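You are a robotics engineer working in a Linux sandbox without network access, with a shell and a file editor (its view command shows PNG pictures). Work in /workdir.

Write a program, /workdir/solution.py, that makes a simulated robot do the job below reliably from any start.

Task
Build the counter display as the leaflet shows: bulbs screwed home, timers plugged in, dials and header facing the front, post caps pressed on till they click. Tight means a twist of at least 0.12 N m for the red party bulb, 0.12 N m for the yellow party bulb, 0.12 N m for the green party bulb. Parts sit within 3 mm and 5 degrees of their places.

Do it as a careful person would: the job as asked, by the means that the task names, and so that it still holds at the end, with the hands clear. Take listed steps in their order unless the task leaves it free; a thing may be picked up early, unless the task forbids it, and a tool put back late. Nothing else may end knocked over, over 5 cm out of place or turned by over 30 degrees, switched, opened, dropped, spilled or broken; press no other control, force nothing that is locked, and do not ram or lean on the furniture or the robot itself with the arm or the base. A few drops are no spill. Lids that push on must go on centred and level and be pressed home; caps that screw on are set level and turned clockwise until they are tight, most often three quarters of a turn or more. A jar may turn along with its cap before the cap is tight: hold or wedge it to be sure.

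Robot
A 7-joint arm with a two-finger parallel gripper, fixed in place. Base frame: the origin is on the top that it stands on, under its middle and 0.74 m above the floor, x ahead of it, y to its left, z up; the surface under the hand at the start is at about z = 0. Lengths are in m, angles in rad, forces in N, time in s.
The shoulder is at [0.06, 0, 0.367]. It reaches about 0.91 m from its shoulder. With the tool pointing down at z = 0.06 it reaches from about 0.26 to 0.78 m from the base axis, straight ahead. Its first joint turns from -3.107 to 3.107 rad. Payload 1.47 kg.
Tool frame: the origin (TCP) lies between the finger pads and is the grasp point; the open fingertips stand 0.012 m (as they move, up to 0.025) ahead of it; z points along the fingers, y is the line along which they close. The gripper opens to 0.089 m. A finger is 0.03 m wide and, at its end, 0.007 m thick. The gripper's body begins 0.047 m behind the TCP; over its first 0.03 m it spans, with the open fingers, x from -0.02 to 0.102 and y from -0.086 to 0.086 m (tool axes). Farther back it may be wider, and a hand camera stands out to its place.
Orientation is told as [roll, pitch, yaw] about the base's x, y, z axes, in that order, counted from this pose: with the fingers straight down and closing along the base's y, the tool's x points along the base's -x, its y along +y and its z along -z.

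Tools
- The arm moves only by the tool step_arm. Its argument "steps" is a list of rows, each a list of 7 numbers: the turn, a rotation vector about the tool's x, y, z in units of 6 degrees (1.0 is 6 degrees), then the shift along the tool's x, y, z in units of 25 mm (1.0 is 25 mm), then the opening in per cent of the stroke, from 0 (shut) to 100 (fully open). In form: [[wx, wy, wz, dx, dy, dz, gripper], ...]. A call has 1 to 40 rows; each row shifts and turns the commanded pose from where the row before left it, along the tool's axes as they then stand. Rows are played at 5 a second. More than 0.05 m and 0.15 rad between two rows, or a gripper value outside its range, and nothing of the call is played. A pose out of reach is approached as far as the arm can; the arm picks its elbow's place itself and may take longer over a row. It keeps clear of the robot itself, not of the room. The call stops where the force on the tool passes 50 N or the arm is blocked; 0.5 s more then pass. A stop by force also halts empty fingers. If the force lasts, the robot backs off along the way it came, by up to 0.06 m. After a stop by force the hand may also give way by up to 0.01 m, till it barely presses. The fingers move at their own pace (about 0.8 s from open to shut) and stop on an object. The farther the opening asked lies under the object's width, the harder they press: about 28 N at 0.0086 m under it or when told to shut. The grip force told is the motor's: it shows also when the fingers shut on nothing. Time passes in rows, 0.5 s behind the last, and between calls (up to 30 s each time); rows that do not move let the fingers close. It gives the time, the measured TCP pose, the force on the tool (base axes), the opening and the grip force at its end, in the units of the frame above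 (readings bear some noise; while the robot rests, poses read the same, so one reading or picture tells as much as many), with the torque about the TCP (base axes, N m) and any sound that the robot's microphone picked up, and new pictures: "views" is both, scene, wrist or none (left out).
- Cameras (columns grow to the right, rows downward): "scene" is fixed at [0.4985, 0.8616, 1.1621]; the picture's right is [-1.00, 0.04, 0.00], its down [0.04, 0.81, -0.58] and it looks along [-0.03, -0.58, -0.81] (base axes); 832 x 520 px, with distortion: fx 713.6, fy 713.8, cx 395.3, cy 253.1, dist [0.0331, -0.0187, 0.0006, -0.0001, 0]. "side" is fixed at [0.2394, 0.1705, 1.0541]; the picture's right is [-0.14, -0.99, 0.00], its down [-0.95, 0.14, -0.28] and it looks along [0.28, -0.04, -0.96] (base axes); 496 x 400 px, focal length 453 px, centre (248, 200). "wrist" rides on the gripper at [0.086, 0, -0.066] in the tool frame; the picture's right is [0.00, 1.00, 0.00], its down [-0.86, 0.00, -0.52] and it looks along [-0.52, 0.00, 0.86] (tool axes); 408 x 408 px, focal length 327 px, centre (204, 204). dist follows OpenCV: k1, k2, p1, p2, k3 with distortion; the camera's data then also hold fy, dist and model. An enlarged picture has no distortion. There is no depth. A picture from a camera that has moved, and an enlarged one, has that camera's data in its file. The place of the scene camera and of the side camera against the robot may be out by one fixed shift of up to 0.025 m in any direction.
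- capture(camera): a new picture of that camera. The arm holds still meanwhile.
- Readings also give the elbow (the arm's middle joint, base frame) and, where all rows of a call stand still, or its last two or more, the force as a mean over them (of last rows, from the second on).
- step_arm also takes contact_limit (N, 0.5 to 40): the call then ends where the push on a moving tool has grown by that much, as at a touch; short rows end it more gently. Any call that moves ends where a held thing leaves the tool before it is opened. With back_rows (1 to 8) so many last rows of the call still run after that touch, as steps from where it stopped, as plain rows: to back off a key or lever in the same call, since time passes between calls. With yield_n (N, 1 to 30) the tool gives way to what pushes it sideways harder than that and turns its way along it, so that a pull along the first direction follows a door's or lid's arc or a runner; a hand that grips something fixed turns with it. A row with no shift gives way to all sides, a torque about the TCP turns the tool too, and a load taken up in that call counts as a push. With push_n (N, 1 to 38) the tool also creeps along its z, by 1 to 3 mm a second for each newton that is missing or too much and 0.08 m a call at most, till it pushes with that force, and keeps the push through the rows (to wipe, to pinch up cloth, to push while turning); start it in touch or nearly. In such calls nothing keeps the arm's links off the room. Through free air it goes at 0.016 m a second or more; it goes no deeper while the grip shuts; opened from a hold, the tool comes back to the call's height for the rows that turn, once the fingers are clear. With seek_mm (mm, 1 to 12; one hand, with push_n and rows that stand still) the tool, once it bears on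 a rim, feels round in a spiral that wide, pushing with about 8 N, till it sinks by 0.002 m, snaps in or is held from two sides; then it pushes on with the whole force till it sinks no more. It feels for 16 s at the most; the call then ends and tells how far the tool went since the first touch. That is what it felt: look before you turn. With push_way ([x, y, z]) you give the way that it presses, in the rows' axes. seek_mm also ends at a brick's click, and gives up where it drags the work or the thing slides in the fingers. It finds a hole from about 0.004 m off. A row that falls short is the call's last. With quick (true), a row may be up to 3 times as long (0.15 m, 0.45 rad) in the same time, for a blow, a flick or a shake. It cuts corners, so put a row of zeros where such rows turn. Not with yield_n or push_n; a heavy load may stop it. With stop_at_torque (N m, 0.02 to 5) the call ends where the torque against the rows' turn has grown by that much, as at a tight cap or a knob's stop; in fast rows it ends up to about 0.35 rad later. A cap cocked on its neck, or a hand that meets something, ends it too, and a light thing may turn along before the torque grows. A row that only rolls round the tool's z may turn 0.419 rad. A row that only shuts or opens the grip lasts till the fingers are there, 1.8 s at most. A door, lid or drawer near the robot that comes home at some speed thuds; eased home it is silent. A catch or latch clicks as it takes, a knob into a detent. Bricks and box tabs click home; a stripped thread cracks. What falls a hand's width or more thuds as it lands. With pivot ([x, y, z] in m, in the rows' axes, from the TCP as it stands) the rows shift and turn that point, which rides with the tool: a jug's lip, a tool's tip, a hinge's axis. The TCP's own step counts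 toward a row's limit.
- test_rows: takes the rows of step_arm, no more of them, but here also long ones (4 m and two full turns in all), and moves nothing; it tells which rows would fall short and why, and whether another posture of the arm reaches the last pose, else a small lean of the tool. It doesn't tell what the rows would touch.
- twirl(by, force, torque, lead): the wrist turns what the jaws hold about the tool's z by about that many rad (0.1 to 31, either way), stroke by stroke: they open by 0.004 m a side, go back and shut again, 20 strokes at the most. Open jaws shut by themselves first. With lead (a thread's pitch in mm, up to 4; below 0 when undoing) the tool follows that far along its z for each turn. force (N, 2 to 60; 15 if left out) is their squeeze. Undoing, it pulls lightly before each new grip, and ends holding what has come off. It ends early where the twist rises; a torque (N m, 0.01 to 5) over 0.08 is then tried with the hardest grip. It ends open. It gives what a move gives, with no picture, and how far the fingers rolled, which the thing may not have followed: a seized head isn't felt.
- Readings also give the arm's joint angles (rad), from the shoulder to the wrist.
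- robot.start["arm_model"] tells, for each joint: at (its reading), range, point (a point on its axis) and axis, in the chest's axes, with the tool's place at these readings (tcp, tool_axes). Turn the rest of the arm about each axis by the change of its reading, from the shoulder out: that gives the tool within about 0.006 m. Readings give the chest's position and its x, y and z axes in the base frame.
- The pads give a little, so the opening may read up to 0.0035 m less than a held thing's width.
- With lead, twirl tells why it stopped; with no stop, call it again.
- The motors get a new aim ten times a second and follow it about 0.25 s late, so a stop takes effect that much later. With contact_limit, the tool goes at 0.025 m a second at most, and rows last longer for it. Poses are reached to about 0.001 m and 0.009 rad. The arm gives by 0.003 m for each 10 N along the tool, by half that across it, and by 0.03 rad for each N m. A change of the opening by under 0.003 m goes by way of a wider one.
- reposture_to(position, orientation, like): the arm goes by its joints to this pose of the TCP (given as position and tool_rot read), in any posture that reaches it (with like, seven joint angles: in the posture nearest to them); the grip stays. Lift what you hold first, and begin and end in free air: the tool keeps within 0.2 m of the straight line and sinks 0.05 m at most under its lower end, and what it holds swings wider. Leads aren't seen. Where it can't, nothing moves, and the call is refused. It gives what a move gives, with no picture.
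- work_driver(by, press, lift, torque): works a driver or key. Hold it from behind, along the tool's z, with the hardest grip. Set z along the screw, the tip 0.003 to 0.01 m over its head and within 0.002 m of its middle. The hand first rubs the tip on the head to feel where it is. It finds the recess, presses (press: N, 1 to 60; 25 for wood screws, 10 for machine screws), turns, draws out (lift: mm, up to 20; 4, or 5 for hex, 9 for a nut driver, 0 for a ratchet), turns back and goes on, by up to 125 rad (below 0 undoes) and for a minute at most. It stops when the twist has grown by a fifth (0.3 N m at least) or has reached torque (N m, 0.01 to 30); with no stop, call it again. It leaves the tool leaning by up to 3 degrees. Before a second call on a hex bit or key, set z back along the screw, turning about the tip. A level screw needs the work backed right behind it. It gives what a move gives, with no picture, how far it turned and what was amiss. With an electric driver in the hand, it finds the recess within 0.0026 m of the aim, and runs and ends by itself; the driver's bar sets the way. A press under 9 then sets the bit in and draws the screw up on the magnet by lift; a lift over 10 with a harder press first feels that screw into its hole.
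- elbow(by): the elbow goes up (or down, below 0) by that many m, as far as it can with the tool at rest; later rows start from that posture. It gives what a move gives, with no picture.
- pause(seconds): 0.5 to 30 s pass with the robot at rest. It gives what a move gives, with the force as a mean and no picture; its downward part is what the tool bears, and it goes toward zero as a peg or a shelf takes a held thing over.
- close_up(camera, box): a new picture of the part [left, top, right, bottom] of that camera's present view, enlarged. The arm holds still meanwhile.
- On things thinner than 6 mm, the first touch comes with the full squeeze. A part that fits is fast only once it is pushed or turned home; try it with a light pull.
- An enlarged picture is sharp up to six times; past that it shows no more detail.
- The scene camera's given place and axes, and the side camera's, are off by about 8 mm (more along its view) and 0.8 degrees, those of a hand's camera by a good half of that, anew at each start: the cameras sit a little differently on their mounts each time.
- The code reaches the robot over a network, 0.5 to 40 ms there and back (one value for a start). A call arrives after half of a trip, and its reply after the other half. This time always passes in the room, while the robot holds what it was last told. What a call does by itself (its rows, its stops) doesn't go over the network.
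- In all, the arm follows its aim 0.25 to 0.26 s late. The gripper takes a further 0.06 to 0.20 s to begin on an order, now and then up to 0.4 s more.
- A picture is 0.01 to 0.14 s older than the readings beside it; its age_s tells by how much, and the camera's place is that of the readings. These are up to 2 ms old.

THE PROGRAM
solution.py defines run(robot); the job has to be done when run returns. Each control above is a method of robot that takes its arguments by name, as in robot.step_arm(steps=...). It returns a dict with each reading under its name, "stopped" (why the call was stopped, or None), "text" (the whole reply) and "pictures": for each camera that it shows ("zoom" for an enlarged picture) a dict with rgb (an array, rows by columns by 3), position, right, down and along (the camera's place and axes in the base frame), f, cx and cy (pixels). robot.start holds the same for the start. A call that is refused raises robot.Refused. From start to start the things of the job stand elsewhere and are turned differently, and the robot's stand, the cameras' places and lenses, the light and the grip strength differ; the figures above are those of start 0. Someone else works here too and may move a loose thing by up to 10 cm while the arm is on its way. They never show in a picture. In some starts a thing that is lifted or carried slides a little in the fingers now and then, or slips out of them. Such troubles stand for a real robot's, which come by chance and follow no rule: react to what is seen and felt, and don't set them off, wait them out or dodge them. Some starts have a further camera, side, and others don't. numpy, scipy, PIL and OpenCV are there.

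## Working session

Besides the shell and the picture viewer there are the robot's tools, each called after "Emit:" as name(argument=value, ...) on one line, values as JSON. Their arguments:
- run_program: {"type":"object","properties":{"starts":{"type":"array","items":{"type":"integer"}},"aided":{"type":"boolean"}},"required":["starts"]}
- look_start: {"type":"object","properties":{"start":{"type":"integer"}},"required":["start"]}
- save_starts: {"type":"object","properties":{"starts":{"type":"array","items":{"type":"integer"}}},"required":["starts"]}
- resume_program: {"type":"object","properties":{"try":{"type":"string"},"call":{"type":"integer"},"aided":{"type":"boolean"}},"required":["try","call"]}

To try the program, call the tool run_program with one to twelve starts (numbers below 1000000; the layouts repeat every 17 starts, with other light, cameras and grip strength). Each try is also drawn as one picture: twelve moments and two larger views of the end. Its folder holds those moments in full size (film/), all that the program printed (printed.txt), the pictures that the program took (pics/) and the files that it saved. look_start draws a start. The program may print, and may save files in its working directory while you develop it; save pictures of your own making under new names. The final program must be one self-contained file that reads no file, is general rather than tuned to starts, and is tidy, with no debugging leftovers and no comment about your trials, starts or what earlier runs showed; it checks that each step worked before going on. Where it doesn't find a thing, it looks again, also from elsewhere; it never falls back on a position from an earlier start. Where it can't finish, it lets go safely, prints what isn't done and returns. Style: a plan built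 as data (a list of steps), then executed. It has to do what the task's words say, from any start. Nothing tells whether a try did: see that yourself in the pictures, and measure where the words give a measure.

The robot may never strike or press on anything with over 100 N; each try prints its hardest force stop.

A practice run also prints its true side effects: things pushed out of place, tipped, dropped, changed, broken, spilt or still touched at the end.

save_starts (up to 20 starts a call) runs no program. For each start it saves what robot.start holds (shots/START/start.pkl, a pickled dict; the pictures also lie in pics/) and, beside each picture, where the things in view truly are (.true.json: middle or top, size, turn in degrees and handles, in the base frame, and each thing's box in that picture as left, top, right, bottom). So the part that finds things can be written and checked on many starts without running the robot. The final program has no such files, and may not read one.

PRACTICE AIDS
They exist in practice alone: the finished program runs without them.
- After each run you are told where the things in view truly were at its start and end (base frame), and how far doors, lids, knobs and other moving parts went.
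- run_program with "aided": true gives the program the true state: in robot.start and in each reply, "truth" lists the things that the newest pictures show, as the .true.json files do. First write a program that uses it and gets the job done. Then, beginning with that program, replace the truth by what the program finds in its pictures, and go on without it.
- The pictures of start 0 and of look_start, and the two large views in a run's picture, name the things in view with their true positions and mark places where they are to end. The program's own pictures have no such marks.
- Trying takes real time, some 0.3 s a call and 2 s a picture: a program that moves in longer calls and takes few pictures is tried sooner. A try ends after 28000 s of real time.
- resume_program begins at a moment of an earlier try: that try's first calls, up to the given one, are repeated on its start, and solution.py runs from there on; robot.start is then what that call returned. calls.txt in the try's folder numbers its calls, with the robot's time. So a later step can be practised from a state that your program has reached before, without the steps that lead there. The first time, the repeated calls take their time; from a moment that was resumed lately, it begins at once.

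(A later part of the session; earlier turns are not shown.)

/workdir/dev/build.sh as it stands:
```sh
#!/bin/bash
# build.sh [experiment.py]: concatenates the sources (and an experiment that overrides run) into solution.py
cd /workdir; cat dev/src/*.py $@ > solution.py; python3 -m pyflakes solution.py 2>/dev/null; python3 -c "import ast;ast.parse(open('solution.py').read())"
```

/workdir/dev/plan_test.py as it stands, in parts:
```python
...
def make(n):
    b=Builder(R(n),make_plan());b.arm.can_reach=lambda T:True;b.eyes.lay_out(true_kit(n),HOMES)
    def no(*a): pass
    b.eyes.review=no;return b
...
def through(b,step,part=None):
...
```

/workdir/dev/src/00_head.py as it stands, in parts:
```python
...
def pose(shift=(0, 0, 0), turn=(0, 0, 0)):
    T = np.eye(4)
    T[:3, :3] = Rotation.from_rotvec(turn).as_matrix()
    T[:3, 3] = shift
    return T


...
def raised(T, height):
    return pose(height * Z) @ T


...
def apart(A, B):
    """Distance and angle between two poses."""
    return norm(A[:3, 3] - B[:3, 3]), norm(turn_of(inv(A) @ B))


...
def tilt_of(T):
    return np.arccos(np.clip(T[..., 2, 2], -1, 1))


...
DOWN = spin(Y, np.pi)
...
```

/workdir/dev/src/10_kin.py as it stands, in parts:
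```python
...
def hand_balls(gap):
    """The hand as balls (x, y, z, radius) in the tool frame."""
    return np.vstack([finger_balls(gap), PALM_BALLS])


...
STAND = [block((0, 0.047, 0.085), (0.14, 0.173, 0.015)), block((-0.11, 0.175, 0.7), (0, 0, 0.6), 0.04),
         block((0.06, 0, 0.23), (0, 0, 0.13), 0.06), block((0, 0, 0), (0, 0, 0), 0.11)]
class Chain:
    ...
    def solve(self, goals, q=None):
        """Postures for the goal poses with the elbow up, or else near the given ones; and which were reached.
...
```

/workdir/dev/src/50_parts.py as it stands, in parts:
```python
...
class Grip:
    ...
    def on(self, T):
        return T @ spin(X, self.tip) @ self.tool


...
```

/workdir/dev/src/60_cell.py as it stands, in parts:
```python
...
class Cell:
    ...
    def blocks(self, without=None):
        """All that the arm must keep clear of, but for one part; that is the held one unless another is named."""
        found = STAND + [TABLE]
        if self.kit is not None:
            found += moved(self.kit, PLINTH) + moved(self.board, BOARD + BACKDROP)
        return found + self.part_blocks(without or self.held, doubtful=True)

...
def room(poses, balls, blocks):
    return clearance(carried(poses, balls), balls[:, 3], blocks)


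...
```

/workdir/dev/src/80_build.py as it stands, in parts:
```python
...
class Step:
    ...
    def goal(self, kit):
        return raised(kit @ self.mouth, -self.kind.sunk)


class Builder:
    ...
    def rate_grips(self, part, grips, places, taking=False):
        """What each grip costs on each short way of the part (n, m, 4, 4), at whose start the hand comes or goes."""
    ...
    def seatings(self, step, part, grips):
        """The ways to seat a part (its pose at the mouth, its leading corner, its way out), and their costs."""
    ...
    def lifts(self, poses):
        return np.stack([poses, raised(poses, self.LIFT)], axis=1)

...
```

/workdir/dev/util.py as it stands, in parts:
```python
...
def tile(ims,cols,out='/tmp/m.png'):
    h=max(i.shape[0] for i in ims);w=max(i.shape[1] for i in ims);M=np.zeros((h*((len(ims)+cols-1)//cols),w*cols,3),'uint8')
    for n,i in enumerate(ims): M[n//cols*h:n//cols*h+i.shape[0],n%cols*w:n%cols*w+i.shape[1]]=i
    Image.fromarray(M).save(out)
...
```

```bash
cd /workdir/dev && export OMP_NUM_THREADS=1 && cat plan_test.py && python3 plan_test.py 14; cat src/10_kin.py src/20_arm.py
```

```text
from util import *
class R:
    def __init__(s,n): s.start=pickle.load(open(f'/workdir/shots/{n}/start.pkl','rb'))
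def make(n):
    b=Builder(R(n),make_plan());b.arm.can_reach=lambda T:True;b.eyes.lay_out(true_kit(n),HOMES)
    def no(*a): pass
    b.eyes.review=no;return b
def desc(b,r):
    p,g,s=r;return 'lean %d seat %d w%d d%.0f%s'%(round(tilt_of(g.on(p.pose)@DOWN)/DEG),round(tilt_of(g.tool@DOWN)/DEG),1000*g.width,g.cost*10,'' if s is None else ' STOP %s %s tilt %d'%(type(p.kind).__name__,(1000*apply(inv(b.cell.kit),s[:3,3])[:2]).round(),tilt_of(s)/DEG))
def through(b,step,part=None):
    out=[]
    for k in range(6):
        t=time.time()
        try: r=b.choose(step)
        except Trouble as e: out.append('FAIL');break
        out.append(desc(b,r)+' (%.0fs)'%(time.time()-t))
        if r[2] is None: break
        r[0].pose=r[2]
    else: out.append('LOOP')
    return out,r[0] if 'FAIL' not in out else None
if __name__=='__main__':
  for n in map(int,sys.argv[1:]):
    b=make(n);print('layout',n,end=': ')
    for step in b.plan:
        out,p=through(b,step);print(step.title.split()[-1],*out,end=' | ')
        if p: p.pose=step.goal(b.cell.kit);p.fitted=True
        if step.finish=='screw_home':
            globe=apply(raised(step.goal(b.cell.kit),.006),step.kind.anchor);o=azimuth(globe-b.arm.chain.shoulder)
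            T=np.array([hand_pose(globe,o+s) for s in (1.5,0,-1.5,-2)]);q,ok=b.arm.chain.solve(T)
            print('screw',ok.all(),'%.0f'%(1000*room(T,hand_balls(.056),b.cell.blocks(p)).min()),len(b.cell.exits(raised(T[0],.06),q[0],hand_balls(.056),b.cell.blocks())),end=' | ')
    print()
layout 14: bulb lean 15 seat 15 w45 d0 (1s) | screw True 24 30 | bulb lean 15 seat 15 w45 d0 (1s) | screw True 8 28 | bulb lean 15 seat 15 w45 d0 (1s) | screw True 9 28 | timer lean 0 seat 0 w52 d0 (1s) | timer lean 15 seat 15 w52 d7 (0s) | ticket lean 24 seat 24 w3 d5 (0s) | ticket lean 17 seat 17 w50 d20 (1s) | ticket lean 17 seat 17 w50 d20 (0s) | post lean 0 seat 0 w16 d0 (1s) | post lean 0 seat 0 w16 d0 (1s) | header lean 0 seat 0 w3 d0 (0s) | cap lean 0 seat 0 w23 d5 (1s) | cap lean 15 seat 15 w23 d10 (1s) | 
# ---------------------------------------------------------------- the robot's body and what it must keep clear of

STROKE = 0.089
CAMERA_IN_TOOL = pose((0.0863, 0, -0.0668)) @ spin(Y, -31.12 * DEG) @ spin(Z, np.pi / 2)


def tip_reach(gap):
    """How far the fingertips stand ahead of the tool's origin at this opening."""
    return np.sqrt(0.055 ** 2 - (gap / 2 - 0.009) ** 2) - 0.030


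def grid(xs, ys, zs, radius):
    return [(*centre, radius) for centre in itertools.product(xs, ys, zs)]


def finger_balls(gap):
    """The pads, the ribs on their backs, the two pivots and the knuckle of either finger."""
    tip, half = tip_reach(gap), gap / 2
    knuckle = np.arcsin((half - 0.009) / 0.055) + 27 * DEG
    parts = (((-0.012, -0.004, 0.004, 0.012), half + 0.004, tip - np.arange(0.004, 0.04, 0.007), 0.004),
             ((-0.003, 0.003), half + 0.0105, tip - np.arange(0.012, 0.04, 0.007), 0.0035),
             ((-0.007, 0.007), half + 0.011, [tip - 0.046], 0.009),
             ((-0.004, 0.004), half + 0.025, [tip - 0.061], 0.011),
             ((-0.002, 0.002), 0.035 + 0.048 * np.sin(knuckle), [0.048 * np.cos(knuckle) - 0.091], 0.009),
             ((0,), 0.035 + 0.03 * np.sin(knuckle + 0.1), [0.03 * np.cos(knuckle + 0.1) - 0.091], 0.011))
    return np.array([ball for xs, out, zs, radius in parts for ball in grid(xs, (-out, out), zs, radius)])


PALM_BALLS = np.array(
    grid((-0.016, 0.0225), np.linspace(-0.044, 0.044, 9), (-0.052,), 0.006)
    + grid((0.004,), (-0.03, -0.01, 0.01, 0.03), (-0.074,), 0.027)
    + grid((0.002,), (-0.025, 0, 0.025), (-0.095, -0.122), 0.033)
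    + grid((-0.040,), (-0.008, 0.008), (-0.085, -0.105), 0.019)
    + [(0.093, 0, -0.079, 0.022), (0.072, 0, -0.102, 0.010), (0.056, 0, -0.114, 0.010), (0, -0.05, -0.15, 0.014),
       (0, 0, -0.160, 0.045), (0, 0, -0.200, 0.047), (0, 0, -0.247, 0.055)])


def hand_balls(gap):
    """The hand as balls (x, y, z, radius) in the tool frame."""
    return np.vstack([finger_balls(gap), PALM_BALLS])


def finger_blocks(gap):
    """The fingers as they hide things from the hand camera."""
    tip = tip_reach(gap)
    return [block((0, side * (gap / 2 + out), tip - back), half) for side in (-1, 1) for out, back, half in (
        (0.004, 0.020, (0.0165, 0.0045, 0.021)), (0.012, 0.040, (0.012, 0.009, 0.017)),
        (0.030, 0.070, (0.018, 0.026, 0.020)))]


def block(centre, half, rounding=0.0):
    """A box with rounded edges; `half` does not include the rounding."""
    return pose(centre), np.array(half, float), rounding


def moved(T, blocks):
    return [(T @ B, half, rounding) for B, half, rounding in blocks]


def top_of(blocks):
    return max(B[2, 3] + np.abs(B[2, :3]) @ half + rounding for B, half, rounding in blocks)


def distances(points, B, half, rounding):
    """How far points are outside a block."""
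    x, y, z = np.moveaxis(np.abs((points - B[:3, 3]) @ B[:3, :3]) - half, -1, 0)
    outside = np.sqrt(np.maximum(x, 0) ** 2 + np.maximum(y, 0) ** 2 + np.maximum(z, 0) ** 2)
    return outside + np.minimum(np.maximum(np.maximum(x, y), z), 0) - rounding


def clearance(centres, radii, blocks):
    """The least gap to the blocks for each of n sets of balls (n, k, 3)."""
    least = np.ones(len(centres))
    if len(centres):
        middles = centres.mean(0)
        spans = norm(centres - middles, axis=2).max(0) + radii
        bounds = [(distances(middles, *piece) - spans, piece) for piece in blocks]
        for bound, piece in sorted(bounds, key=lambda pair: pair[0].min()):
            near = bound < least.max()
            if near.any():
                least = np.minimum(least, (distances(centres[:, near], *piece) - radii[near]).min(1))
    return least


def carried(poses, balls):
    return balls[:, :3] @ poses[:, :3, :3].transpose(0, 2, 1) + poses[:, None, :3, 3]


TABLE = block((0, 0, -0.1), (2, 2, 0.1))
STAND = [block((0, 0.047, 0.085), (0.14, 0.173, 0.015)), block((-0.11, 0.175, 0.7), (0, 0, 0.6), 0.04),
         block((0.06, 0, 0.23), (0, 0, 0.13), 0.06), block((0, 0, 0), (0, 0, 0), 0.11)]


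class Chain:
    """Kinematics of the arm, for many postures at a time."""

    def __init__(self, start):
        model, chest = start['arm_model'], np.array(start['chest position'])
        self.at = np.array(model['at'])
        self.low, self.high = np.array(model['range']).T
        self.points = np.array(model['point']) + chest
        self.axes = unit(np.array(model['axis']))
        self.tool = np.eye(4)
        self.tool[:3, :3] = Rotation.from_matrix(np.array(model['tool_axes']).T).as_matrix()
        self.tool[:3, 3] = np.array(model['tcp']) + chest
        self.shoulder = self.points[1]

    def forward(self, q):
        """Tool poses, and a point on each joint's axis with its direction."""
        T = np.tile(np.eye(4), (len(q), 1, 1))
        points, axes = np.zeros((2, len(q), 7, 3))
        for i, (point, axis) in enumerate(zip(self.points, self.axes)):
            points[:, i] = T[:, :3, :3] @ point + T[:, :3, 3]
            axes[:, i] = T[:, :3, :3] @ axis
            K, angle = np.cross(np.eye(3), axis), (q[:, i] - self.at[i])[:, None, None]
            T[:, :3, :3] = T[:, :3, :3] @ (np.eye(3) + np.sin(angle) * K + (1 - np.cos(angle)) * (K @ K))
            T[:, :3, 3] = points[:, i] - T[:, :3, :3] @ point
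        return T @ self.tool, points, axes

    def solve(self, goals, q=None):
        """Postures for the goal poses with the elbow up, or else near the given ones; and which were reached.

        The elbow may be folded a little past its end: in a straight move the arm makes up for that by swinging it out.
        """
        fresh = q is None
        if fresh:
            q = np.tile((0, 0, 0, 2.0, 0, 1.1, 0), (len(goals), 1))
            wrists = goals[:, :3, 3] - 0.27 * goals[:, :3, 2] - self.shoulder
            q[:, 0] = np.arctan2(wrists[:, 1], wrists[:, 0])
            across = self.forward(q)[0][:, :3, :3].transpose(0, 2, 1) @ goals[:, :3, 0, None]
            q[:, 6] = np.arctan2(across[:, 1, 0], across[:, 0, 0])
        q = np.array(q, float)
        for step in range(30):
            easing = fresh and step < 15
            T, points, axes = self.forward(q)
            turn = Rotation.from_matrix(goals[:, :3, :3] @ T[:, :3, :3].transpose(0, 2, 1)).as_rotvec()
            error = np.hstack([goals[:, :3, 3] - T[:, :3, 3], 0.3 * turn])
            reached = norm(error, axis=1) < 1e-4
            if reached.all() and not easing:
                break
            J = np.concatenate([np.cross(axes, T[:, None, :3, 3] - points), 0.3 * axes], axis=2).transpose(0, 2, 1)
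            wish = -easing * q * (0, 0, 0.3, 0, 0.1, 0, 0)
            rest = np.linalg.solve(J @ J.transpose(0, 2, 1) + 1e-4 * np.eye(6), error[..., None] - J @ wish[..., None])
            change = wish + (J.transpose(0, 2, 1) @ rest)[..., 0]
            q += change / np.maximum(np.abs(change).max(1, keepdims=True) / 0.4, 1)
            q[:, :6] = np.clip(q[:, :6], self.low[:6], self.high[:6] + (0, 0, 0, 0.06, 0, 0))
            if fresh:
                q[:, 4] = np.clip(q[:, 4], -1.5, 1.5)
            if easing:
                q[:, 6] = wrap(q[:, 6])
        return q, reached & (np.abs(q[:, 6]) < self.high[6])

    def body(self, q, balls):
        """Centres and radii of the balls that stand for the forearm and for what the tool carries."""
        T, points, axes = self.forward(q)
        forearm = points[:, 5, None] - axes[:, 4, None] * np.arange(0, 0.31, 0.06)[:, None]
        centres = np.concatenate([forearm, points[:, 3, None], carried(T, balls)], axis=1)
        return centres, np.r_[np.full(7, 0.06), balls[:, 3]]

    def awkwardness(self, q):
        """Grows near the joints' ends, with the elbow or forearm turned out and with the arm or the wrist straight."""
        wrist = self.forward(q)[1][:, 5]
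        span = norm(self.points[3] - self.shoulder) + norm(self.points[5] - self.points[3])
        stretch = np.maximum(norm(wrist - self.shoulder, axis=1) - span + 0.03, 0) / 0.03
        folded = np.maximum(q[:, 3] - self.high[3] + 0.2, 0) / 0.2
        rolled = np.maximum(np.abs(q[:, 6]) - 0.8 * self.high[6], 0) / (0.2 * self.high[6])
        straight = np.maximum(0.25 - np.abs(q[:, 5]), 0) / 0.25
        twisted = 0.2 * q[:, 2] ** 2 + 0.1 * q[:, 4] ** 2
        return 2 * stretch ** 2 + folded ** 2 + 2 * rolled ** 2 + straight ** 2 + twisted


# ---------------------------------------------------------------- moving the arm

NO_LOAD = np.zeros((0, 4))


class Arm:
    """Drives the robot and keeps its latest readings."""

    def __init__(self, robot):
        self.robot = robot
        self.chain = Chain(robot.start)
        self.opening = STROKE
        self.load = NO_LOAD
        self.width = 0.0
        self.clicked = False
        self.camera, self.sightings = CAMERA_IN_TOOL, 0
        self.note(robot.start)

    def note(self, reply):
        turn = Rotation.from_euler('xyz', reply['tool_rot']).as_rotvec()
        self.tool = self.reading = pose(reply['position'], turn) @ DOWN
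        self.q = np.array(reply['joint angles'])
        self.gap = reply['finger_gap']
        self.force = np.array(reply.get('mean force', reply['force']))
        self.torque = np.array(reply['ft_torque'])
        self.stopped = reply['stopped']
        self.clicked |= any(sound in str(reply.get('heard')) for sound in ('snap', 'click'))
        if self.width and (self.gap < 0.55 * self.width or 'left the tool' in str(self.stopped)):
            raise Lost('the part has left the fingers')

    def balls(self):
        return np.vstack([hand_balls(max(self.gap, self.opening)), self.load])

    def rows(self, goals, pace=0.04, turn=0.13):
        """Rows that lead from the present pose through the goals, with at most `pace` and `turn` a row."""
        rows, here = [], self.tool
        for goal in goals:
            distance, angle = apart(here, goal)
            count, start = max(1, int(np.ceil(max(distance / pace, angle / turn)))), here
            for i in range(count):
                there = between(start, goal, (i + 1) / count)
                step, here = inv(here) @ there, there
                rows.append([*(turn_of(step) / (6 * DEG)).tolist(), *(step[:3, 3] / 0.025).tolist(), self.per_cent()])
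        return rows

    def per_cent(self):
        return float(np.clip(100 * self.opening / STROKE, 0, 100))

    def still(self, count=1):
        return [[0, 0, 0, 0, 0, 0, self.per_cent()]] * count

    def roll(self, angle, pace):
        """Rows that turn the hand about its own axis."""
        count = int(np.ceil(abs(angle) / pace))
        return [[0, 0, angle / count / (6 * DEG), 0, 0, 0, self.per_cent()]] * count

    def play(self, rows, **options):
        """Plays rows; True if they ran to their end."""
        for first in range(0, len(rows), 40):
            self.note(self.robot.step_arm(steps=rows[first:first + 40], **options))
            if self.stopped:
                return False
        return True

    def move(self, *goals, pace=0.04, turn=0.13, **options):
        return self.play(self.rows(goals, pace, turn), **options)

    def glide(self, *goals, pace=0.03):
        """A move through free air."""
        start = self.tool
        if not self.move(*goals, pace=pace):
            self.recoil(start)

    def recoil(self, start):
        """Gives up a move that was stopped, and goes a little way back towards its start."""
        reason = self.stopped
        self.move(between(self.tool, start, 0.03 / max(apart(self.tool, start)[0], 0.03)), pace=0.01, contact_limit=15)
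        raise Trouble(f'the arm was stopped on its way: {reason}')

    def can_reach(self, goal):
        text = self.robot.test_rows(steps=self.rows([goal], 4, 4))['text']
        return 'every row is in reach' in text or 'another posture of the arm reaches' in text

    def set_opening(self, opening):
        self.opening, self.width = opening, 0.0
        self.play(self.still())

    def picture(self, box=None):
        """A picture of the hand camera.

        The camera's place on the hand is averaged over all pictures; with it, each gives the tool's pose more exactly
        than the readings do.
        """
        if box is not None:
            return self.robot.close_up(camera='wrist', box=box)['pictures']['zoom']
        picture = self.robot.capture(camera='wrist')['pictures']['wrist']
        self.sightings += 1
        self.camera = between(self.camera, inv(self.reading) @ camera_pose(picture), 1 / self.sightings)
        self.tool = camera_pose(picture) @ inv(self.camera)
        return picture

    def reposture(self, q):
        """Goes to a posture by the joints; False if the robot refuses to."""
        start, goal = self.tool, self.chain.forward(q[None])[0][0]
        orientation = Rotation.from_matrix((goal @ DOWN)[:3, :3]).as_euler('xyz')
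        try:
            self.note(self.robot.reposture_to(position=goal[:3, 3].tolist(), orientation=orientation.tolist(),
                                              like=q.tolist()))
        except self.robot.Refused:
            return False
        if self.stopped:
            self.recoil(start)
        return True


def camera_pose(picture):
    axes = np.array([picture['right'], picture['down'], picture['along']]).T
    return pose(picture['position'], Rotation.from_matrix(axes).as_rotvec())
```

```bash
cd /workdir/dev && export OMP_NUM_THREADS=1 && cat > /tmp/f.py <<'E'
from plan_test import *
for n in (14,0,6,2,3,7):
  b=make(n)
  for step in b.plan[:8]:
    if isinstance(step.kind,Ticket):
        part=[p for p in b.cell.parts if p.kind is step.kind][0];gs=part.kind.grips
        tk=b.rate_grips(part,gs,b.lifts(part.pose[None]),True)[:,0]+[g.cost for g in gs]
        ways,costs=b.seatings(step,part,gs);mouth=b.cell.kit@step.mouth
        straight=np.array([apart(w[0],mouth)[1]<1 for w in ways])
        s0,s1=costs[:,straight].min(1),costs[:,~straight].min(1)
        print(n,step.title,'straight %.1f turned %.1f'%((tk+s0).min(),(tk+s1).min()))
        if (tk+s0).min()>(tk+s1).min():
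          for g,a,c,e in zip(gs,tk,s0,s1):
            if np.isfinite(c): print('   w%d'%(1000*g.width),'z',g.tool[:3,2],'x',g.tool[:3,0],'take %.1f straight %.1f turned %.1f'%(a,c,e))
    out,p=through(b,step)
    p.pose=step.goal(b.cell.kit);p.fitted=True
E
PYTHONPATH=.:$PYTHONPATH python3 /tmp/f.py
```

```text
14 slot in the red ticket straight inf turned 10.0
   w3 z [ 0.21 -0.   -0.98] x [ 0.98 -0.    0.21] take inf straight 6.0 turned inf
   w3 z [ 0.41 -0.   -0.91] x [ 0.91 -0.    0.41] take inf straight 3.2 turned inf
   w3 z [ 0.41 -0.   -0.91] x [ 0.91 -0.    0.41] take inf straight 2.5 turned inf
   w3 z [ 0.41 -0.   -0.91] x [ 0.91 -0.    0.41] take inf straight 2.4 turned inf
   w3 z [ 0.53 -0.   -0.85] x [ 0.85 -0.    0.53] take inf straight 3.6 turned inf
   w3 z [ 0.53 -0.   -0.85] x [ 0.85 -0.    0.53] take inf straight 2.7 turned inf
   w3 z [ 0.53 -0.   -0.85] x [ 0.85 -0.    0.53] take inf straight 2.5 turned inf
   w3 z [ 0.53 -0.   -0.85] x [-0.85  0.   -0.53] take inf straight 2.4 turned inf
   w3 z [ 0.53 -0.   -0.85] x [-0.85  0.   -0.53] take inf straight 1.6 turned inf
   w3 z [ 0.53 -0.   -0.85] x [-0.85  0.   -0.53] take inf straight 1.4 turned inf
   w3 z [ 0.41 -0.   -0.91] x [-0.91  0.   -0.41] take inf straight 1.3 turned inf
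   w3 z [ 0.41 -0.   -0.91] x [-0.91  0.   -0.41] take inf straight 0.7 turned inf
   w3 z [ 0.41 -0.   -0.91] x [-0.91  0.   -0.41] take inf straight 0.6 turned inf
   w3 z [ 0.21 -0.   -0.98] x [-0.98  0.   -0.21] take inf straight 5.9 turned inf
   w50 z [-0.   -0.16 -0.99] x [-0.   -0.99  0.16] take inf straight 5.4 turned inf
   w50 z [-0.   -0.16 -0.99] x [-0.   -0.99  0.16] take inf straight 5.2 turned inf
   w50 z [-0.   -0.16 -0.99] x [-0.   -0.99  0.16] take inf straight 5.1 turned inf
   w50 z [-0.   -0.24 -0.97] x [-0.   -0.97  0.24] take inf straight 2.5 turned inf
   w50 z [-0.   -0.24 -0.97] x [-0.   -0.97  0.24] take inf straight 2.2 turned inf
   w50 z [-0.   -0.24 -0.97] x [-0.   -0.97  0.24] take inf straight 2.1 turned inf
   w50 z [-0.   -0.29 -0.96] x [-0.   -0.96  0.29] take inf straight 2.7 turned inf
   w50 z [-0.   -0.29 -0.96] x [-0.   -0.96  0.29] take inf straight 2.1 turned inf
   w50 z [-0.   -0.29 -0.96] x [-0.   -0.96  0.29] take inf straight 2.1 turned inf
   w50 z [-0.   -0.42 -0.91] x [-0.   -0.91  0.42] take inf straight 6.6 turned inf
   w50 z [-0.   -0.42 -0.91] x [-0.   -0.91  0.42] take inf straight 3.8 turned inf
   w50 z [-0.   -0.42 -0.91] x [ 0.    0.91 -0.42] take inf straight 4.5 turned inf
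   w50 z [-0.   -0.42 -0.91] x [ 0.    0.91 -0.42] take inf straight 4.3 turned inf
   w50 z [-0.   -0.42 -0.91] x [ 0.    0.91 -0.42] take inf straight 4.1 turned inf
   w50 z [-0.   -0.29 -0.96] x [ 0.    0.96 -0.29] take inf straight 1.1 turned inf
   w50 z [-0.   -0.29 -0.96] x [ 0.    0.96 -0.29] take inf straight 0.8 turned inf
   w50 z [-0.   -0.29 -0.96] x [ 0.    0.96 -0.29] take inf straight 0.8 turned inf
   w50 z [-0.   -0.24 -0.97] x [ 0.    0.97 -0.24] take inf straight 1.2 turned inf
   w50 z [-0.   -0.24 -0.97] x [ 0.    0.97 -0.24] take inf straight 1.1 turned inf
   w50 z [-0.   -0.24 -0.97] x [ 0.    0.97 -0.24] take inf straight 1.1 turned inf
   w50 z [-0.   -0.16 -0.99] x [ 0.    0.99 -0.16] take inf straight 4.4 turned inf
   w50 z [-0.   -0.16 -0.99] x [ 0.    0.99 -0.16] take inf straight 4.3 turned inf
   w50 z [-0.   -0.16 -0.99] x [ 0.    0.99 -0.16] take inf straight 4.3 turned inf
14 slot in the yellow ticket straight 4.3 turned inf
14 slot in the green ticket straight 4.1 turned inf
0 slot in the red ticket straight 2.4 turned 9.7
0 slot in the yellow ticket straight 2.0 turned 9.8
0 slot in the green ticket straight 2.9 turned 9.9
6 slot in the red ticket straight 2.6 turned 10.0
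6 slot in the yellow ticket straight 2.1 turned 10.0
6 slot in the green ticket straight 3.0 turned 10.0
2 slot in the red ticket straight 3.0 turned 10.2
2 slot in the yellow ticket straight 2.4 turned 10.6
2 slot in the green ticket straight 4.3 turned 12.9
3 slot in the red ticket straight 2.4 turned 9.8
3 slot in the yellow ticket straight 1.7 turned 9.8
3 slot in the green ticket straight 3.1 turned 10.0
7 slot in the red ticket straight 2.8 turned 13.0
7 slot in the yellow ticket straight 1.9 turned 9.9
7 slot in the green ticket straight 2.1 turned 11.5
```

```bash
cd /workdir/dev && export OMP_NUM_THREADS=1 && cat src/40_kit.py | sed -n 1,60p; cat > /tmp/f.py <<'E'
from plan_test import *
b=make(14)
for step in b.plan[:5]:
    out,p=through(b,step);p.pose=step.goal(b.cell.kit);p.fitted=True
step=b.plan[5];part=b.cell.parts[5];gs=part.kind.grips
print(part.pose[:3,3])
tk=b.rate_grips(part,gs,b.lifts(part.pose[None]),True)[:,0]+[g.cost for g in gs]
for g,a in zip(gs,tk):
    T=g.on(part.pose);q,ok=b.arm.chain.solve(np.array([T,T@pose(-.06*Z),raised(T,.04)]))
    if tilt_of(T@DOWN)<.6 and g.cost in(1,3): print('w%d'%(1000*g.width),'z',g.tool[:3,2],'x',g.tool[:3,0],'take %.1f'%a,ok,'room %.1f'%(1000*room(T[None],hand_balls(g.opening),b.cell.blocks(part))[0]),'stand %.1f'%(1000*room(T[None],hand_balls(g.opening),STAND)[0]),q[0])
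E
PYTHONPATH=.:$PYTHONPATH python3 /tmp/f.py
```

```text
# ---------------------------------------------------------------- the plinth and the kit board, in the kit frame

BOARD_TOP, PLINTH_TOP = 0.009, 0.035
LAMPS = [np.array((x, 0.005, 0.0635)) for x in (-0.072, 0, 0.072)]
OUTLETS = [np.array((x, -0.022, 0.057)) for x in (-0.148, 0.148)]
SLOTS = [np.array((x, -0.066, 0.0442)) for x in (-0.072, 0, 0.072)]
SLEEVES = [np.array((x, 0.066, 0.070)) for x in (-0.12, 0.12)]
TICKET_RACKS = [(-0.245, y, BOARD_TOP) for y in (0.115, 0.185, 0.045)]


def standing(top, half_x, half_y, foot=0.0):
    return block((top[0], top[1], (top[2] + foot) / 2), (half_x, half_y, (top[2] - foot) / 2))


FITTINGS = ([standing(top, 0.013, 0.013) for top in LAMPS] + [standing(top, 0.03, 0.03) for top in OUTLETS]
            + [standing(top, 0.0286, 0.0051) for top in SLOTS] + [standing(top, 0.0123, 0.0123) for top in SLEEVES])
PLINTH = FITTINGS + [standing((0, 0, PLINTH_TOP), 0.18, 0.085, BOARD_TOP)]
TERRACES = [standing(top, 0.03, 0.03) for top in OUTLETS] + PLINTH[-1:]
BOARD = ([standing((0, 0.07, BOARD_TOP), 0.43, 0.165)]
         + [standing((0.245, y, 0.031), 0.013, 0.013) for y in (-0.02, 0.07, 0.16)]
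         + [standing((0.36, y + dy, 0.031), 0.024, 0.004) for y in (0.015, 0.145) for dy in (-0.03, 0.03)]
         + [standing((-0.325, y, 0.031), 0.013, 0.013) for y in (0.03, 0.13)]
         + [standing((x, y, 0.017), 0.015, 0.005) for x, y, _ in TICKET_RACKS]
         + [standing((-0.395, y, 0.029), 0.006, 0.015) for y in (0.02, 0.16)])
# Too low to be in the way: the roses round the lamp holders, and the board's label.
ROSES = [standing((*top[:2], 0.040), 0.021, 0.021) for top in LAMPS]
LABEL = [standing((0.366, -0.082, BOARD_TOP), 0.055, 0.008)]
# The leaflet, the wall, and room for whatever lies on the bench beyond the board's ends.
BACKDROP = [(pose((0, 0.335, 0.125), -32 * DEG * X), np.array((0.215, 0.012, 0.17)), 0.0),
            block((0, 0.63, 0.5), (2, 0.2, 0.6)), standing((0.67, 0.07, 0.06), 0.2, 0.2),
            standing((-0.68, 0.07, 0.08), 0.2, 0.2)]

PLINTH_RIMS = np.vstack(
    [frame(top, 0.03, 0.03, BRIGHT, 8) for top in OUTLETS]
    + [frame(top, 0.0286, 0.0051, BRIGHT, 5, 0.25) for top in SLOTS]
    + [frame(top, 0.0123, 0.0123, BRIGHT, 5, 0.25) for top in SLEEVES]
    + [ring(top, 0.015, BRIGHT, 24) for top in LAMPS]
    + [ring((*top[:2], 0.040), 0.022, BRIGHT, 20) for top in LAMPS]
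    + [frame((0, 0, PLINTH_TOP - 0.0005), 0.18, 0.085, -BRIGHT, 10, 0.05)])
PLINTH_HOLES = np.vstack([ring(top, 0.00745, -BRIGHT, 16) for top in LAMPS]
                         + [ring(top + x * X, 0.0029, -BRIGHT, 10) for top in OUTLETS for x in (-0.0095, 0.0095)])


def plinth_outline(eye):
    shape = np.vstack([skyline(PLINTH_RIMS, eye), PLINTH_HOLES])
    return shape[~screened(eye, shape[:, :3] + 0.001 * Z, FITTINGS)]


WHITE_SPOTS = np.array([top + (x, y, 0) for top in OUTLETS for x in (-0.02, 0.02) for y in (-0.02, 0, 0.02)]
                       + [top + (x, 0, -0.008) for top in LAMPS for x in (-0.01, 0.01)]
                       + [top - 0.012 * Z for top in SLEEVES for _ in range(2)])
BLUE_SPOTS = np.array([(x, y, PLINTH_TOP) for x, y in itertools.chain(
    itertools.product((-0.09, -0.045, 0, 0.045, 0.09), (-0.042, 0.05, 0.074)),
    itertools.product((-0.166, 0.166), (-0.072, 0.04, 0.072)))])
BOARD_SPOTS = np.array([(x, y, 0.02) for x, y in itertools.chain(
    itertools.product((-0.15, -0.075, 0, 0.075, 0.15), (-0.11, 0.11)),
    itertools.product((-0.205, 0.205), (-0.06, 0, 0.06)))])


def plinth_guesses(view, count=4):
[0.37 0.27 0.01]
w3 z [-0.53  0.   -0.85] x [ 0.85 -0.   -0.53] take 2.1 [False  True False] room 10.4 stand 166.9 [-0.02  0.52  0.6   2.45  1.5   0.21  0.43]
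w3 z [-0.41  0.   -0.91] x [ 0.91 -0.   -0.41] take 1.8 [False  True  True] room 11.8 stand 167.4 [0.44 0.43 0.23 2.45 1.5  0.24 0.73]
w3 z [-0.21  0.   -0.98] x [ 0.98 -0.   -0.21] take 1.7 [ True  True  True] room 14.0 stand 169.1 [0.39 0.42 0.31 2.54 0.52 0.08 1.72]
w3 z [-0.  0. -1.] x [ 1. -0. -0.] take 1.2 [ True  True  True] room 13.0 stand 172.0 [0.71 0.42 0.   2.46 0.   0.27 2.28]
w3 z [ 0.21 -0.   -0.98] x [ 0.98 -0.    0.21] take inf [ True  True  True] room -12.4 stand 175.9 [ 0.83  0.47 -0.07  2.31 -0.24  0.52  2.56]
w3 z [ 0.41 -0.   -0.91] x [ 0.91 -0.    0.41] take inf [ True  True  True] room -27.7 stand 180.7 [ 0.91  0.57 -0.08  2.14 -0.33  0.79  2.69]
w3 z [ 0.53 -0.   -0.85] x [ 0.85 -0.    0.53] take inf [ True  True  True] room -33.6 stand 184.1 [ 0.96  0.65 -0.08  2.01 -0.36  0.96  2.74]
w3 z [ 0.53 -0.   -0.85] x [-0.85  0.   -0.53] take inf [ True  True  True] room -33.6 stand 184.1 [ 0.96  0.65 -0.08  2.01 -0.36  0.96 -0.4 ]
w3 z [ 0.41 -0.   -0.91] x [-0.91  0.   -0.41] take inf [ True  True  True] room -27.7 stand 180.7 [ 0.91  0.57 -0.08  2.14 -0.33  0.79 -0.45]
w3 z [ 0.21 -0.   -0.98] x [-0.98  0.   -0.21] take inf [ True  True  True] room -3.0 stand 175.9 [ 0.83  0.47 -0.07  2.31 -0.24  0.52 -0.58]
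w3 z [ 0. -0. -1.] x [-1.  0. -0.] take inf [ True  True  True] room -13.4 stand 172.0 [ 0.71  0.42  0.    2.46  0.    0.27 -0.86]
w3 z [-0.21  0.   -0.98] x [-0.98  0.    0.21] take inf [ True  True  True] room -14.7 stand 169.1 [ 0.39  0.42  0.31  2.54  0.52  0.08 -1.42]
w3 z [-0.41  0.   -0.91] x [-0.91  0.    0.41] take 1.8 [False  True  True] room 6.8 stand 167.4 [ 0.44  0.43  0.23  2.45  1.5   0.24 -2.42]
w3 z [-0.53  0.   -0.85] x [-0.85  0.    0.53] take 2.3 [False  True False] room 10.4 stand 166.9 [-0.02  0.52  0.6   2.45  1.5   0.21 -2.72]
w50 z [ 0.    0.42 -0.91] x [-0.   -0.91 -0.42] take 4.0 [ True  True False] room 16.4 stand 92.3 [ 1.83  0.92 -1.13  2.48 -1.29 -0.45 -0.79]
w50 z [ 0.    0.29 -0.96] x [-0.   -0.96 -0.29] take 4.1 [ True  True  True] room 15.8 stand 99.9 [ 1.3   0.49 -0.58  2.58 -0.68 -0.08 -1.67]
w50 z [ 0.    0.24 -0.97] x [-0.   -0.97 -0.24] take 4.1 [ True  True  True] room 13.5 stand 103.6 [ 1.15  0.45 -0.43  2.58 -0.47 -0.03 -1.89]
w50 z [ 0.    0.16 -0.99] x [-0.   -0.99 -0.16] take 3.6 [ True  True  True] room 8.5 stand 111.0 [ 0.92  0.42 -0.21  2.54 -0.29  0.07 -2.11]
w50 z [ 0.  0. -1.] x [-0. -1. -0.] take inf [ True  True  True] room -4.0 stand 127.2 [ 0.71  0.42  0.    2.45  0.    0.26 -2.44]
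w50 z [-0.   -0.16 -0.99] x [-0.   -0.99  0.16] take inf [ True  True  True] room -8.5 stand 146.0 [ 0.62  0.46  0.05  2.33  0.16  0.47 -2.62]
w50 z [-0.   -0.24 -0.97] x [-0.   -0.97  0.24] take inf [ True  True  True] room -8.5 stand 157.1 [ 0.59  0.5   0.06  2.26  0.21  0.59 -2.69]
w50 z [-0.   -0.29 -0.96] x [-0.   -0.96  0.29] take inf [ True  True  True] room -8.5 stand 163.8 [ 0.57  0.52  0.06  2.21  0.23  0.66 -2.72]
w50 z [-0.   -0.42 -0.91] x [-0.   -0.91  0.42] take inf [ True  True  True] room -0.2 stand 182.2 [ 0.53  0.6   0.06  2.08  0.27  0.85 -2.77]
w50 z [-0.   -0.42 -0.91] x [ 0.    0.91 -0.42] take inf [ True  True  True] room -0.2 stand 219.1 [0.53 0.6  0.06 2.08 0.27 0.85 0.37]
w50 z [-0.   -0.29 -0.96] x [ 0.    0.96 -0.29] take inf [ True  True  True] room -8.5 stand 212.4 [0.57 0.52 0.06 2.21 0.23 0.66 0.42]
w50 z [-0.   -0.24 -0.97] x [ 0.    0.97 -0.24] take inf [ True  True  True] room -8.5 stand 206.6 [0.59 0.5  0.06 2.26 0.21 0.59 0.45]
w50 z [-0.   -0.16 -0.99] x [ 0.    0.99 -0.16] take inf [ True  True  True] room -8.5 stand 197.0 [0.62 0.46 0.05 2.33 0.16 0.47 0.52]
w50 z [-0. -0. -1.] x [ 0.  1. -0.] take inf [ True  True  True] room -4.0 stand 179.7 [0.71 0.42 0.   2.45 0.   0.26 0.71]
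w50 z [ 0.    0.16 -0.99] x [0.   0.99 0.16] take 3.7 [ True  True  True] room 8.5 stand 163.0 [ 0.92  0.42 -0.21  2.54 -0.29  0.07  1.03]
w50 z [ 0.    0.24 -0.97] x [0.   0.97 0.24] take 4.2 [ True  True  True] room 13.5 stand 153.8 [ 1.15  0.45 -0.43  2.58 -0.47 -0.03  1.25]
w50 z [ 0.    0.29 -0.96] x [0.   0.96 0.29] take 4.1 [ True  True  True] room 15.8 stand 147.4 [ 1.3   0.49 -0.58  2.58 -0.68 -0.08  1.48]
w50 z [ 0.    0.42 -0.91] x [0.   0.91 0.42] take 4.1 [ True  True False] room 8.9 stand 131.3 [ 1.83  0.92 -1.13  2.48 -1.29 -0.45  2.35]
```

```bash
cd /workdir && ls; ls dev; find . -iname "*leaf*" | head
```

```text
dev
pics
runs
shots
solution.py
start0
aid.py
bak
brief.py
build.sh
dump.py
e1.py
e10.py
e2.py
e20.py
e3.py
e4.py
e5.py
e6.py
e7.py
e8.py
e9.py
ed.py
exp_b.py
exp_drop.py
exp_edge.py
exp_face.py
exp_hand.py
exp_hdr.py
exp_look.py
exp_slot.py
kin0.py
lib0.py
mont.py
plan_map.py
plan_test.py
plan_test2.py
plan_test3.py
shapefit.py
show.py
spots.py
src
src_v1
src_v3a
t_bias.py
t_bulb.py
t_cam.py
t_cap.py
t_clutter.py
t_diag.py
t_groove.py
t_hand.py
t_list.py
t_pic.py
t_prof.py
t_prof2.py
t_reg.py
t_show.py
t_show2.py
t_sieve.py
t_study.py
t_tmp.py
t_true.py
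t_way.py
t_way2.py
t_way3.py
t_why.py
util.py
vis0.py
zoom.py
./runs/002_start8/leaf2.png
./runs/002_start8/leaf.png
./runs/002_start8/leaf1.png
./runs/002_start8/leaf4.png
./runs/002_start8/leaf3.png
./runs/003_start7/scene_13_0_display_leaflet.png
```

View /workdir/runs/002_start8/leaf.png

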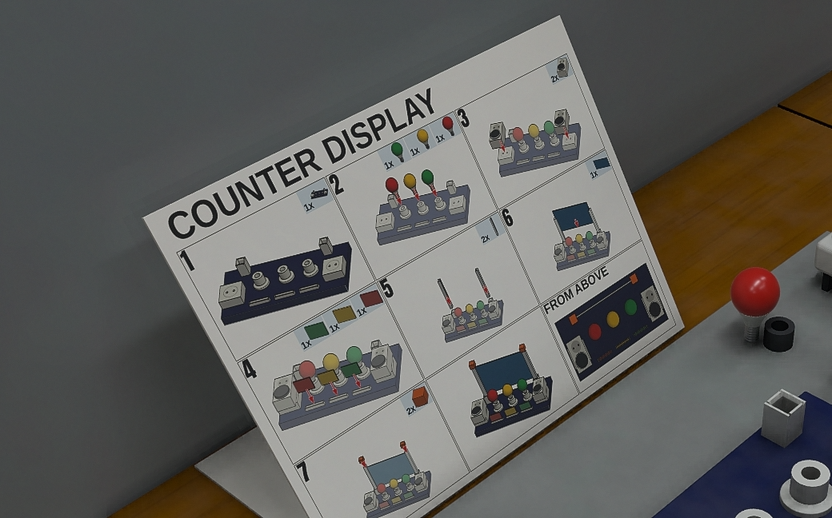

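```bash
cd /workdir/dev && python3 -c "
from util import *
tile([np.array(Image.open('/workdir/runs/002_start8/leaf%d.png'%i).convert('RGB')) for i in (1,2,3,4)],2)"
```

```text
(no output)
```

View /tmp/m.png

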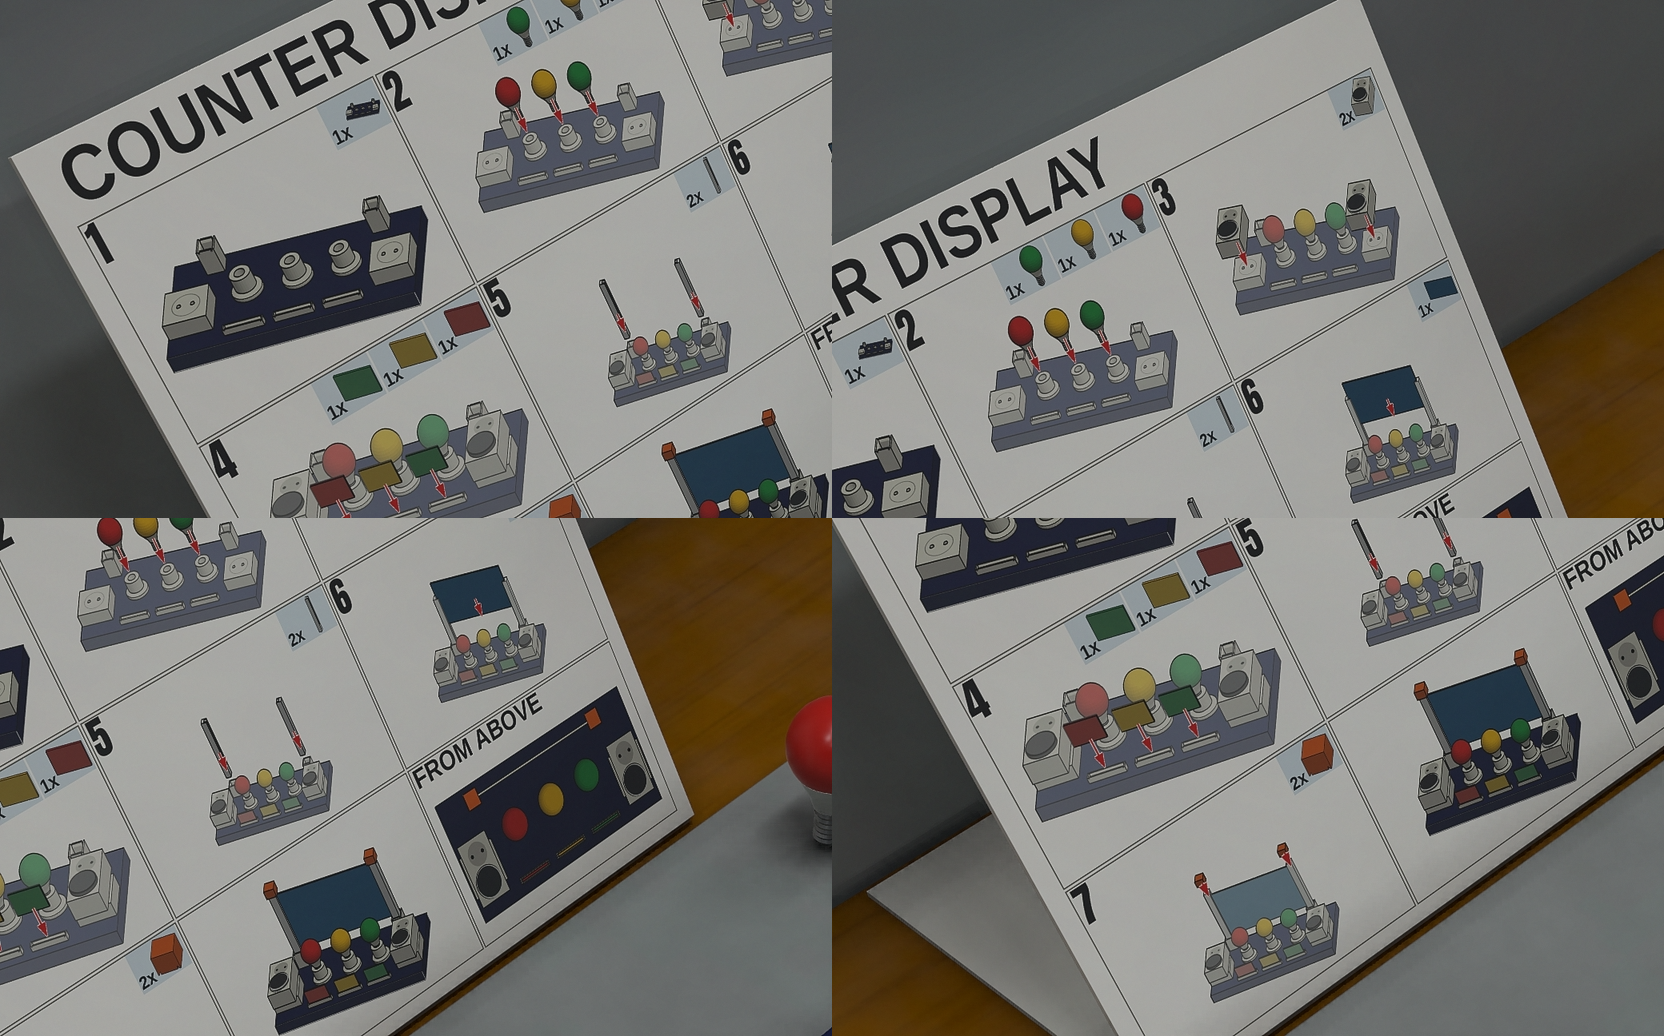

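```bash
cd /workdir/dev && export OMP_NUM_THREADS=1 && cat > /tmp/f.py <<'E'
from plan_test import *
for n in (14,0,6,2,3,7):
 for order in ((5,6,7),(6,5,7)):
  b=make(n);print(n,order,end=' ')
  for step in b.plan[:5]+[b.plan[i] for i in order]:
    if isinstance(step.kind,Ticket):
        part=[p for p in b.cell.parts if p.kind is step.kind][0];gs=part.kind.grips
        tk=b.rate_grips(part,gs,b.lifts(part.pose[None]),True)[:,0]+[g.cost for g in gs]
        ways,costs=b.seatings(step,part,gs);mouth=b.cell.kit@step.mouth
        straight=np.array([apart(w[0],mouth)[1]<1 for w in ways])
        s0,s1=costs[:,straight].min(1),costs[:,~straight].min(1)
        print(step.title.split()[3],'%.1f/%.1f'%((tk+s0).min(),(tk+s1).min()),end=' ')
        out,p=through(b,step);print(out,end=' | ')
    else: p=[p for p in b.cell.parts if p.kind is step.kind and not p.fitted][0]
    p.pose=step.goal(b.cell.kit);p.fitted=True
  print()
E
PYTHONPATH=.:$PYTHONPATH python3 /tmp/f.py
```

```text
14 (5, 6, 7) red inf/10.0 ['lean 24 seat 24 w3 d5 (0s)'] | yellow 4.3/inf ['lean 17 seat 17 w50 d20 (1s)'] | green 4.1/inf ['lean 17 seat 17 w50 d20 (0s)'] | 
14 (6, 5, 7) yellow 3.8/inf ['lean 17 seat 17 w50 d20 (1s)'] | red inf/10.0 ['lean 24 seat 24 w3 d5 (1s)'] | green 4.1/inf ['lean 17 seat 17 w50 d20 (0s)'] | 
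0 (5, 6, 7) red 2.4/9.7 ['lean 12 seat 12 w3 d10 (0s)'] | yellow 2.0/9.8 ['lean 0 seat 0 w3 d10 (0s)'] | green 2.9/9.9 ['lean 0 seat 0 w3 d10 (0s)'] | 
0 (6, 5, 7) yellow 2.0/9.8 ['lean 0 seat 0 w3 d10 (0s)'] | red 2.4/9.7 ['lean 12 seat 12 w3 d10 (0s)'] | green 2.9/9.9 ['lean 0 seat 0 w3 d10 (0s)'] | 
6 (5, 6, 7) red 2.6/10.0 ['lean 0 seat 0 w3 d10 (0s)'] | yellow 2.1/10.0 ['lean 0 seat 0 w3 d10 (1s)'] | green 3.0/10.0 ['lean 0 seat 0 w3 d10 (0s)'] | 
6 (6, 5, 7) yellow 2.1/10.0 ['lean 0 seat 0 w3 d10 (1s)'] | red 2.6/10.0 ['lean 0 seat 0 w3 d10 (0s)'] | green 3.0/10.0 ['lean 0 seat 0 w3 d10 (0s)'] | 
2 (5, 6, 7) red 3.0/10.2 ['lean 0 seat 0 w3 d10 (0s)'] | yellow 2.4/10.6 ['lean 12 seat 12 w3 d10 (1s)'] | green 4.3/12.9 ['lean 17 seat 17 w50 d20 (0s)'] | 
2 (6, 5, 7) yellow 2.4/10.6 ['lean 12 seat 12 w3 d10 (1s)'] | red 3.0/10.2 ['lean 0 seat 0 w3 d10 (0s)'] | green 4.3/12.9 ['lean 17 seat 17 w50 d20 (0s)'] | 
3 (5, 6, 7) red 2.4/9.8 ['lean 9 seat 9 w50 d20 (0s)'] | yellow 1.7/9.8 ['lean 0 seat 0 w3 d10 (1s)'] | green 3.1/10.0 ['lean 9 seat 9 w50 d20 (0s)'] | 
3 (6, 5, 7) yellow 1.7/9.8 ['lean 0 seat 0 w3 d10 (1s)'] | red 2.8/9.8 ['lean 12 seat 12 w3 d10 (0s)'] | green 3.1/10.0 ['lean 9 seat 9 w50 d20 (0s)'] | 
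7 (5, 6, 7) red 2.8/13.0 ['lean 12 seat 12 w3 d10 (0s)'] | yellow 1.9/9.9 ['lean 12 seat 12 w3 d10 (1s)'] | green 2.1/11.5 ['lean 12 seat 12 w3 d10 (0s)'] | 
7 (6, 5, 7) yellow 1.9/9.9 ['lean 12 seat 12 w3 d10 (1s)'] | red 2.8/13.2 ['lean 12 seat 12 w3 d10 (0s)'] | green 2.1/11.5 ['lean 12 seat 12 w3 d10 (0s)'] | 
```

```bash
cd /workdir && cp -r dev/src dev/bak/src_045 && bash dev/build.sh dev/aid.py
```

```text
(no output)
```

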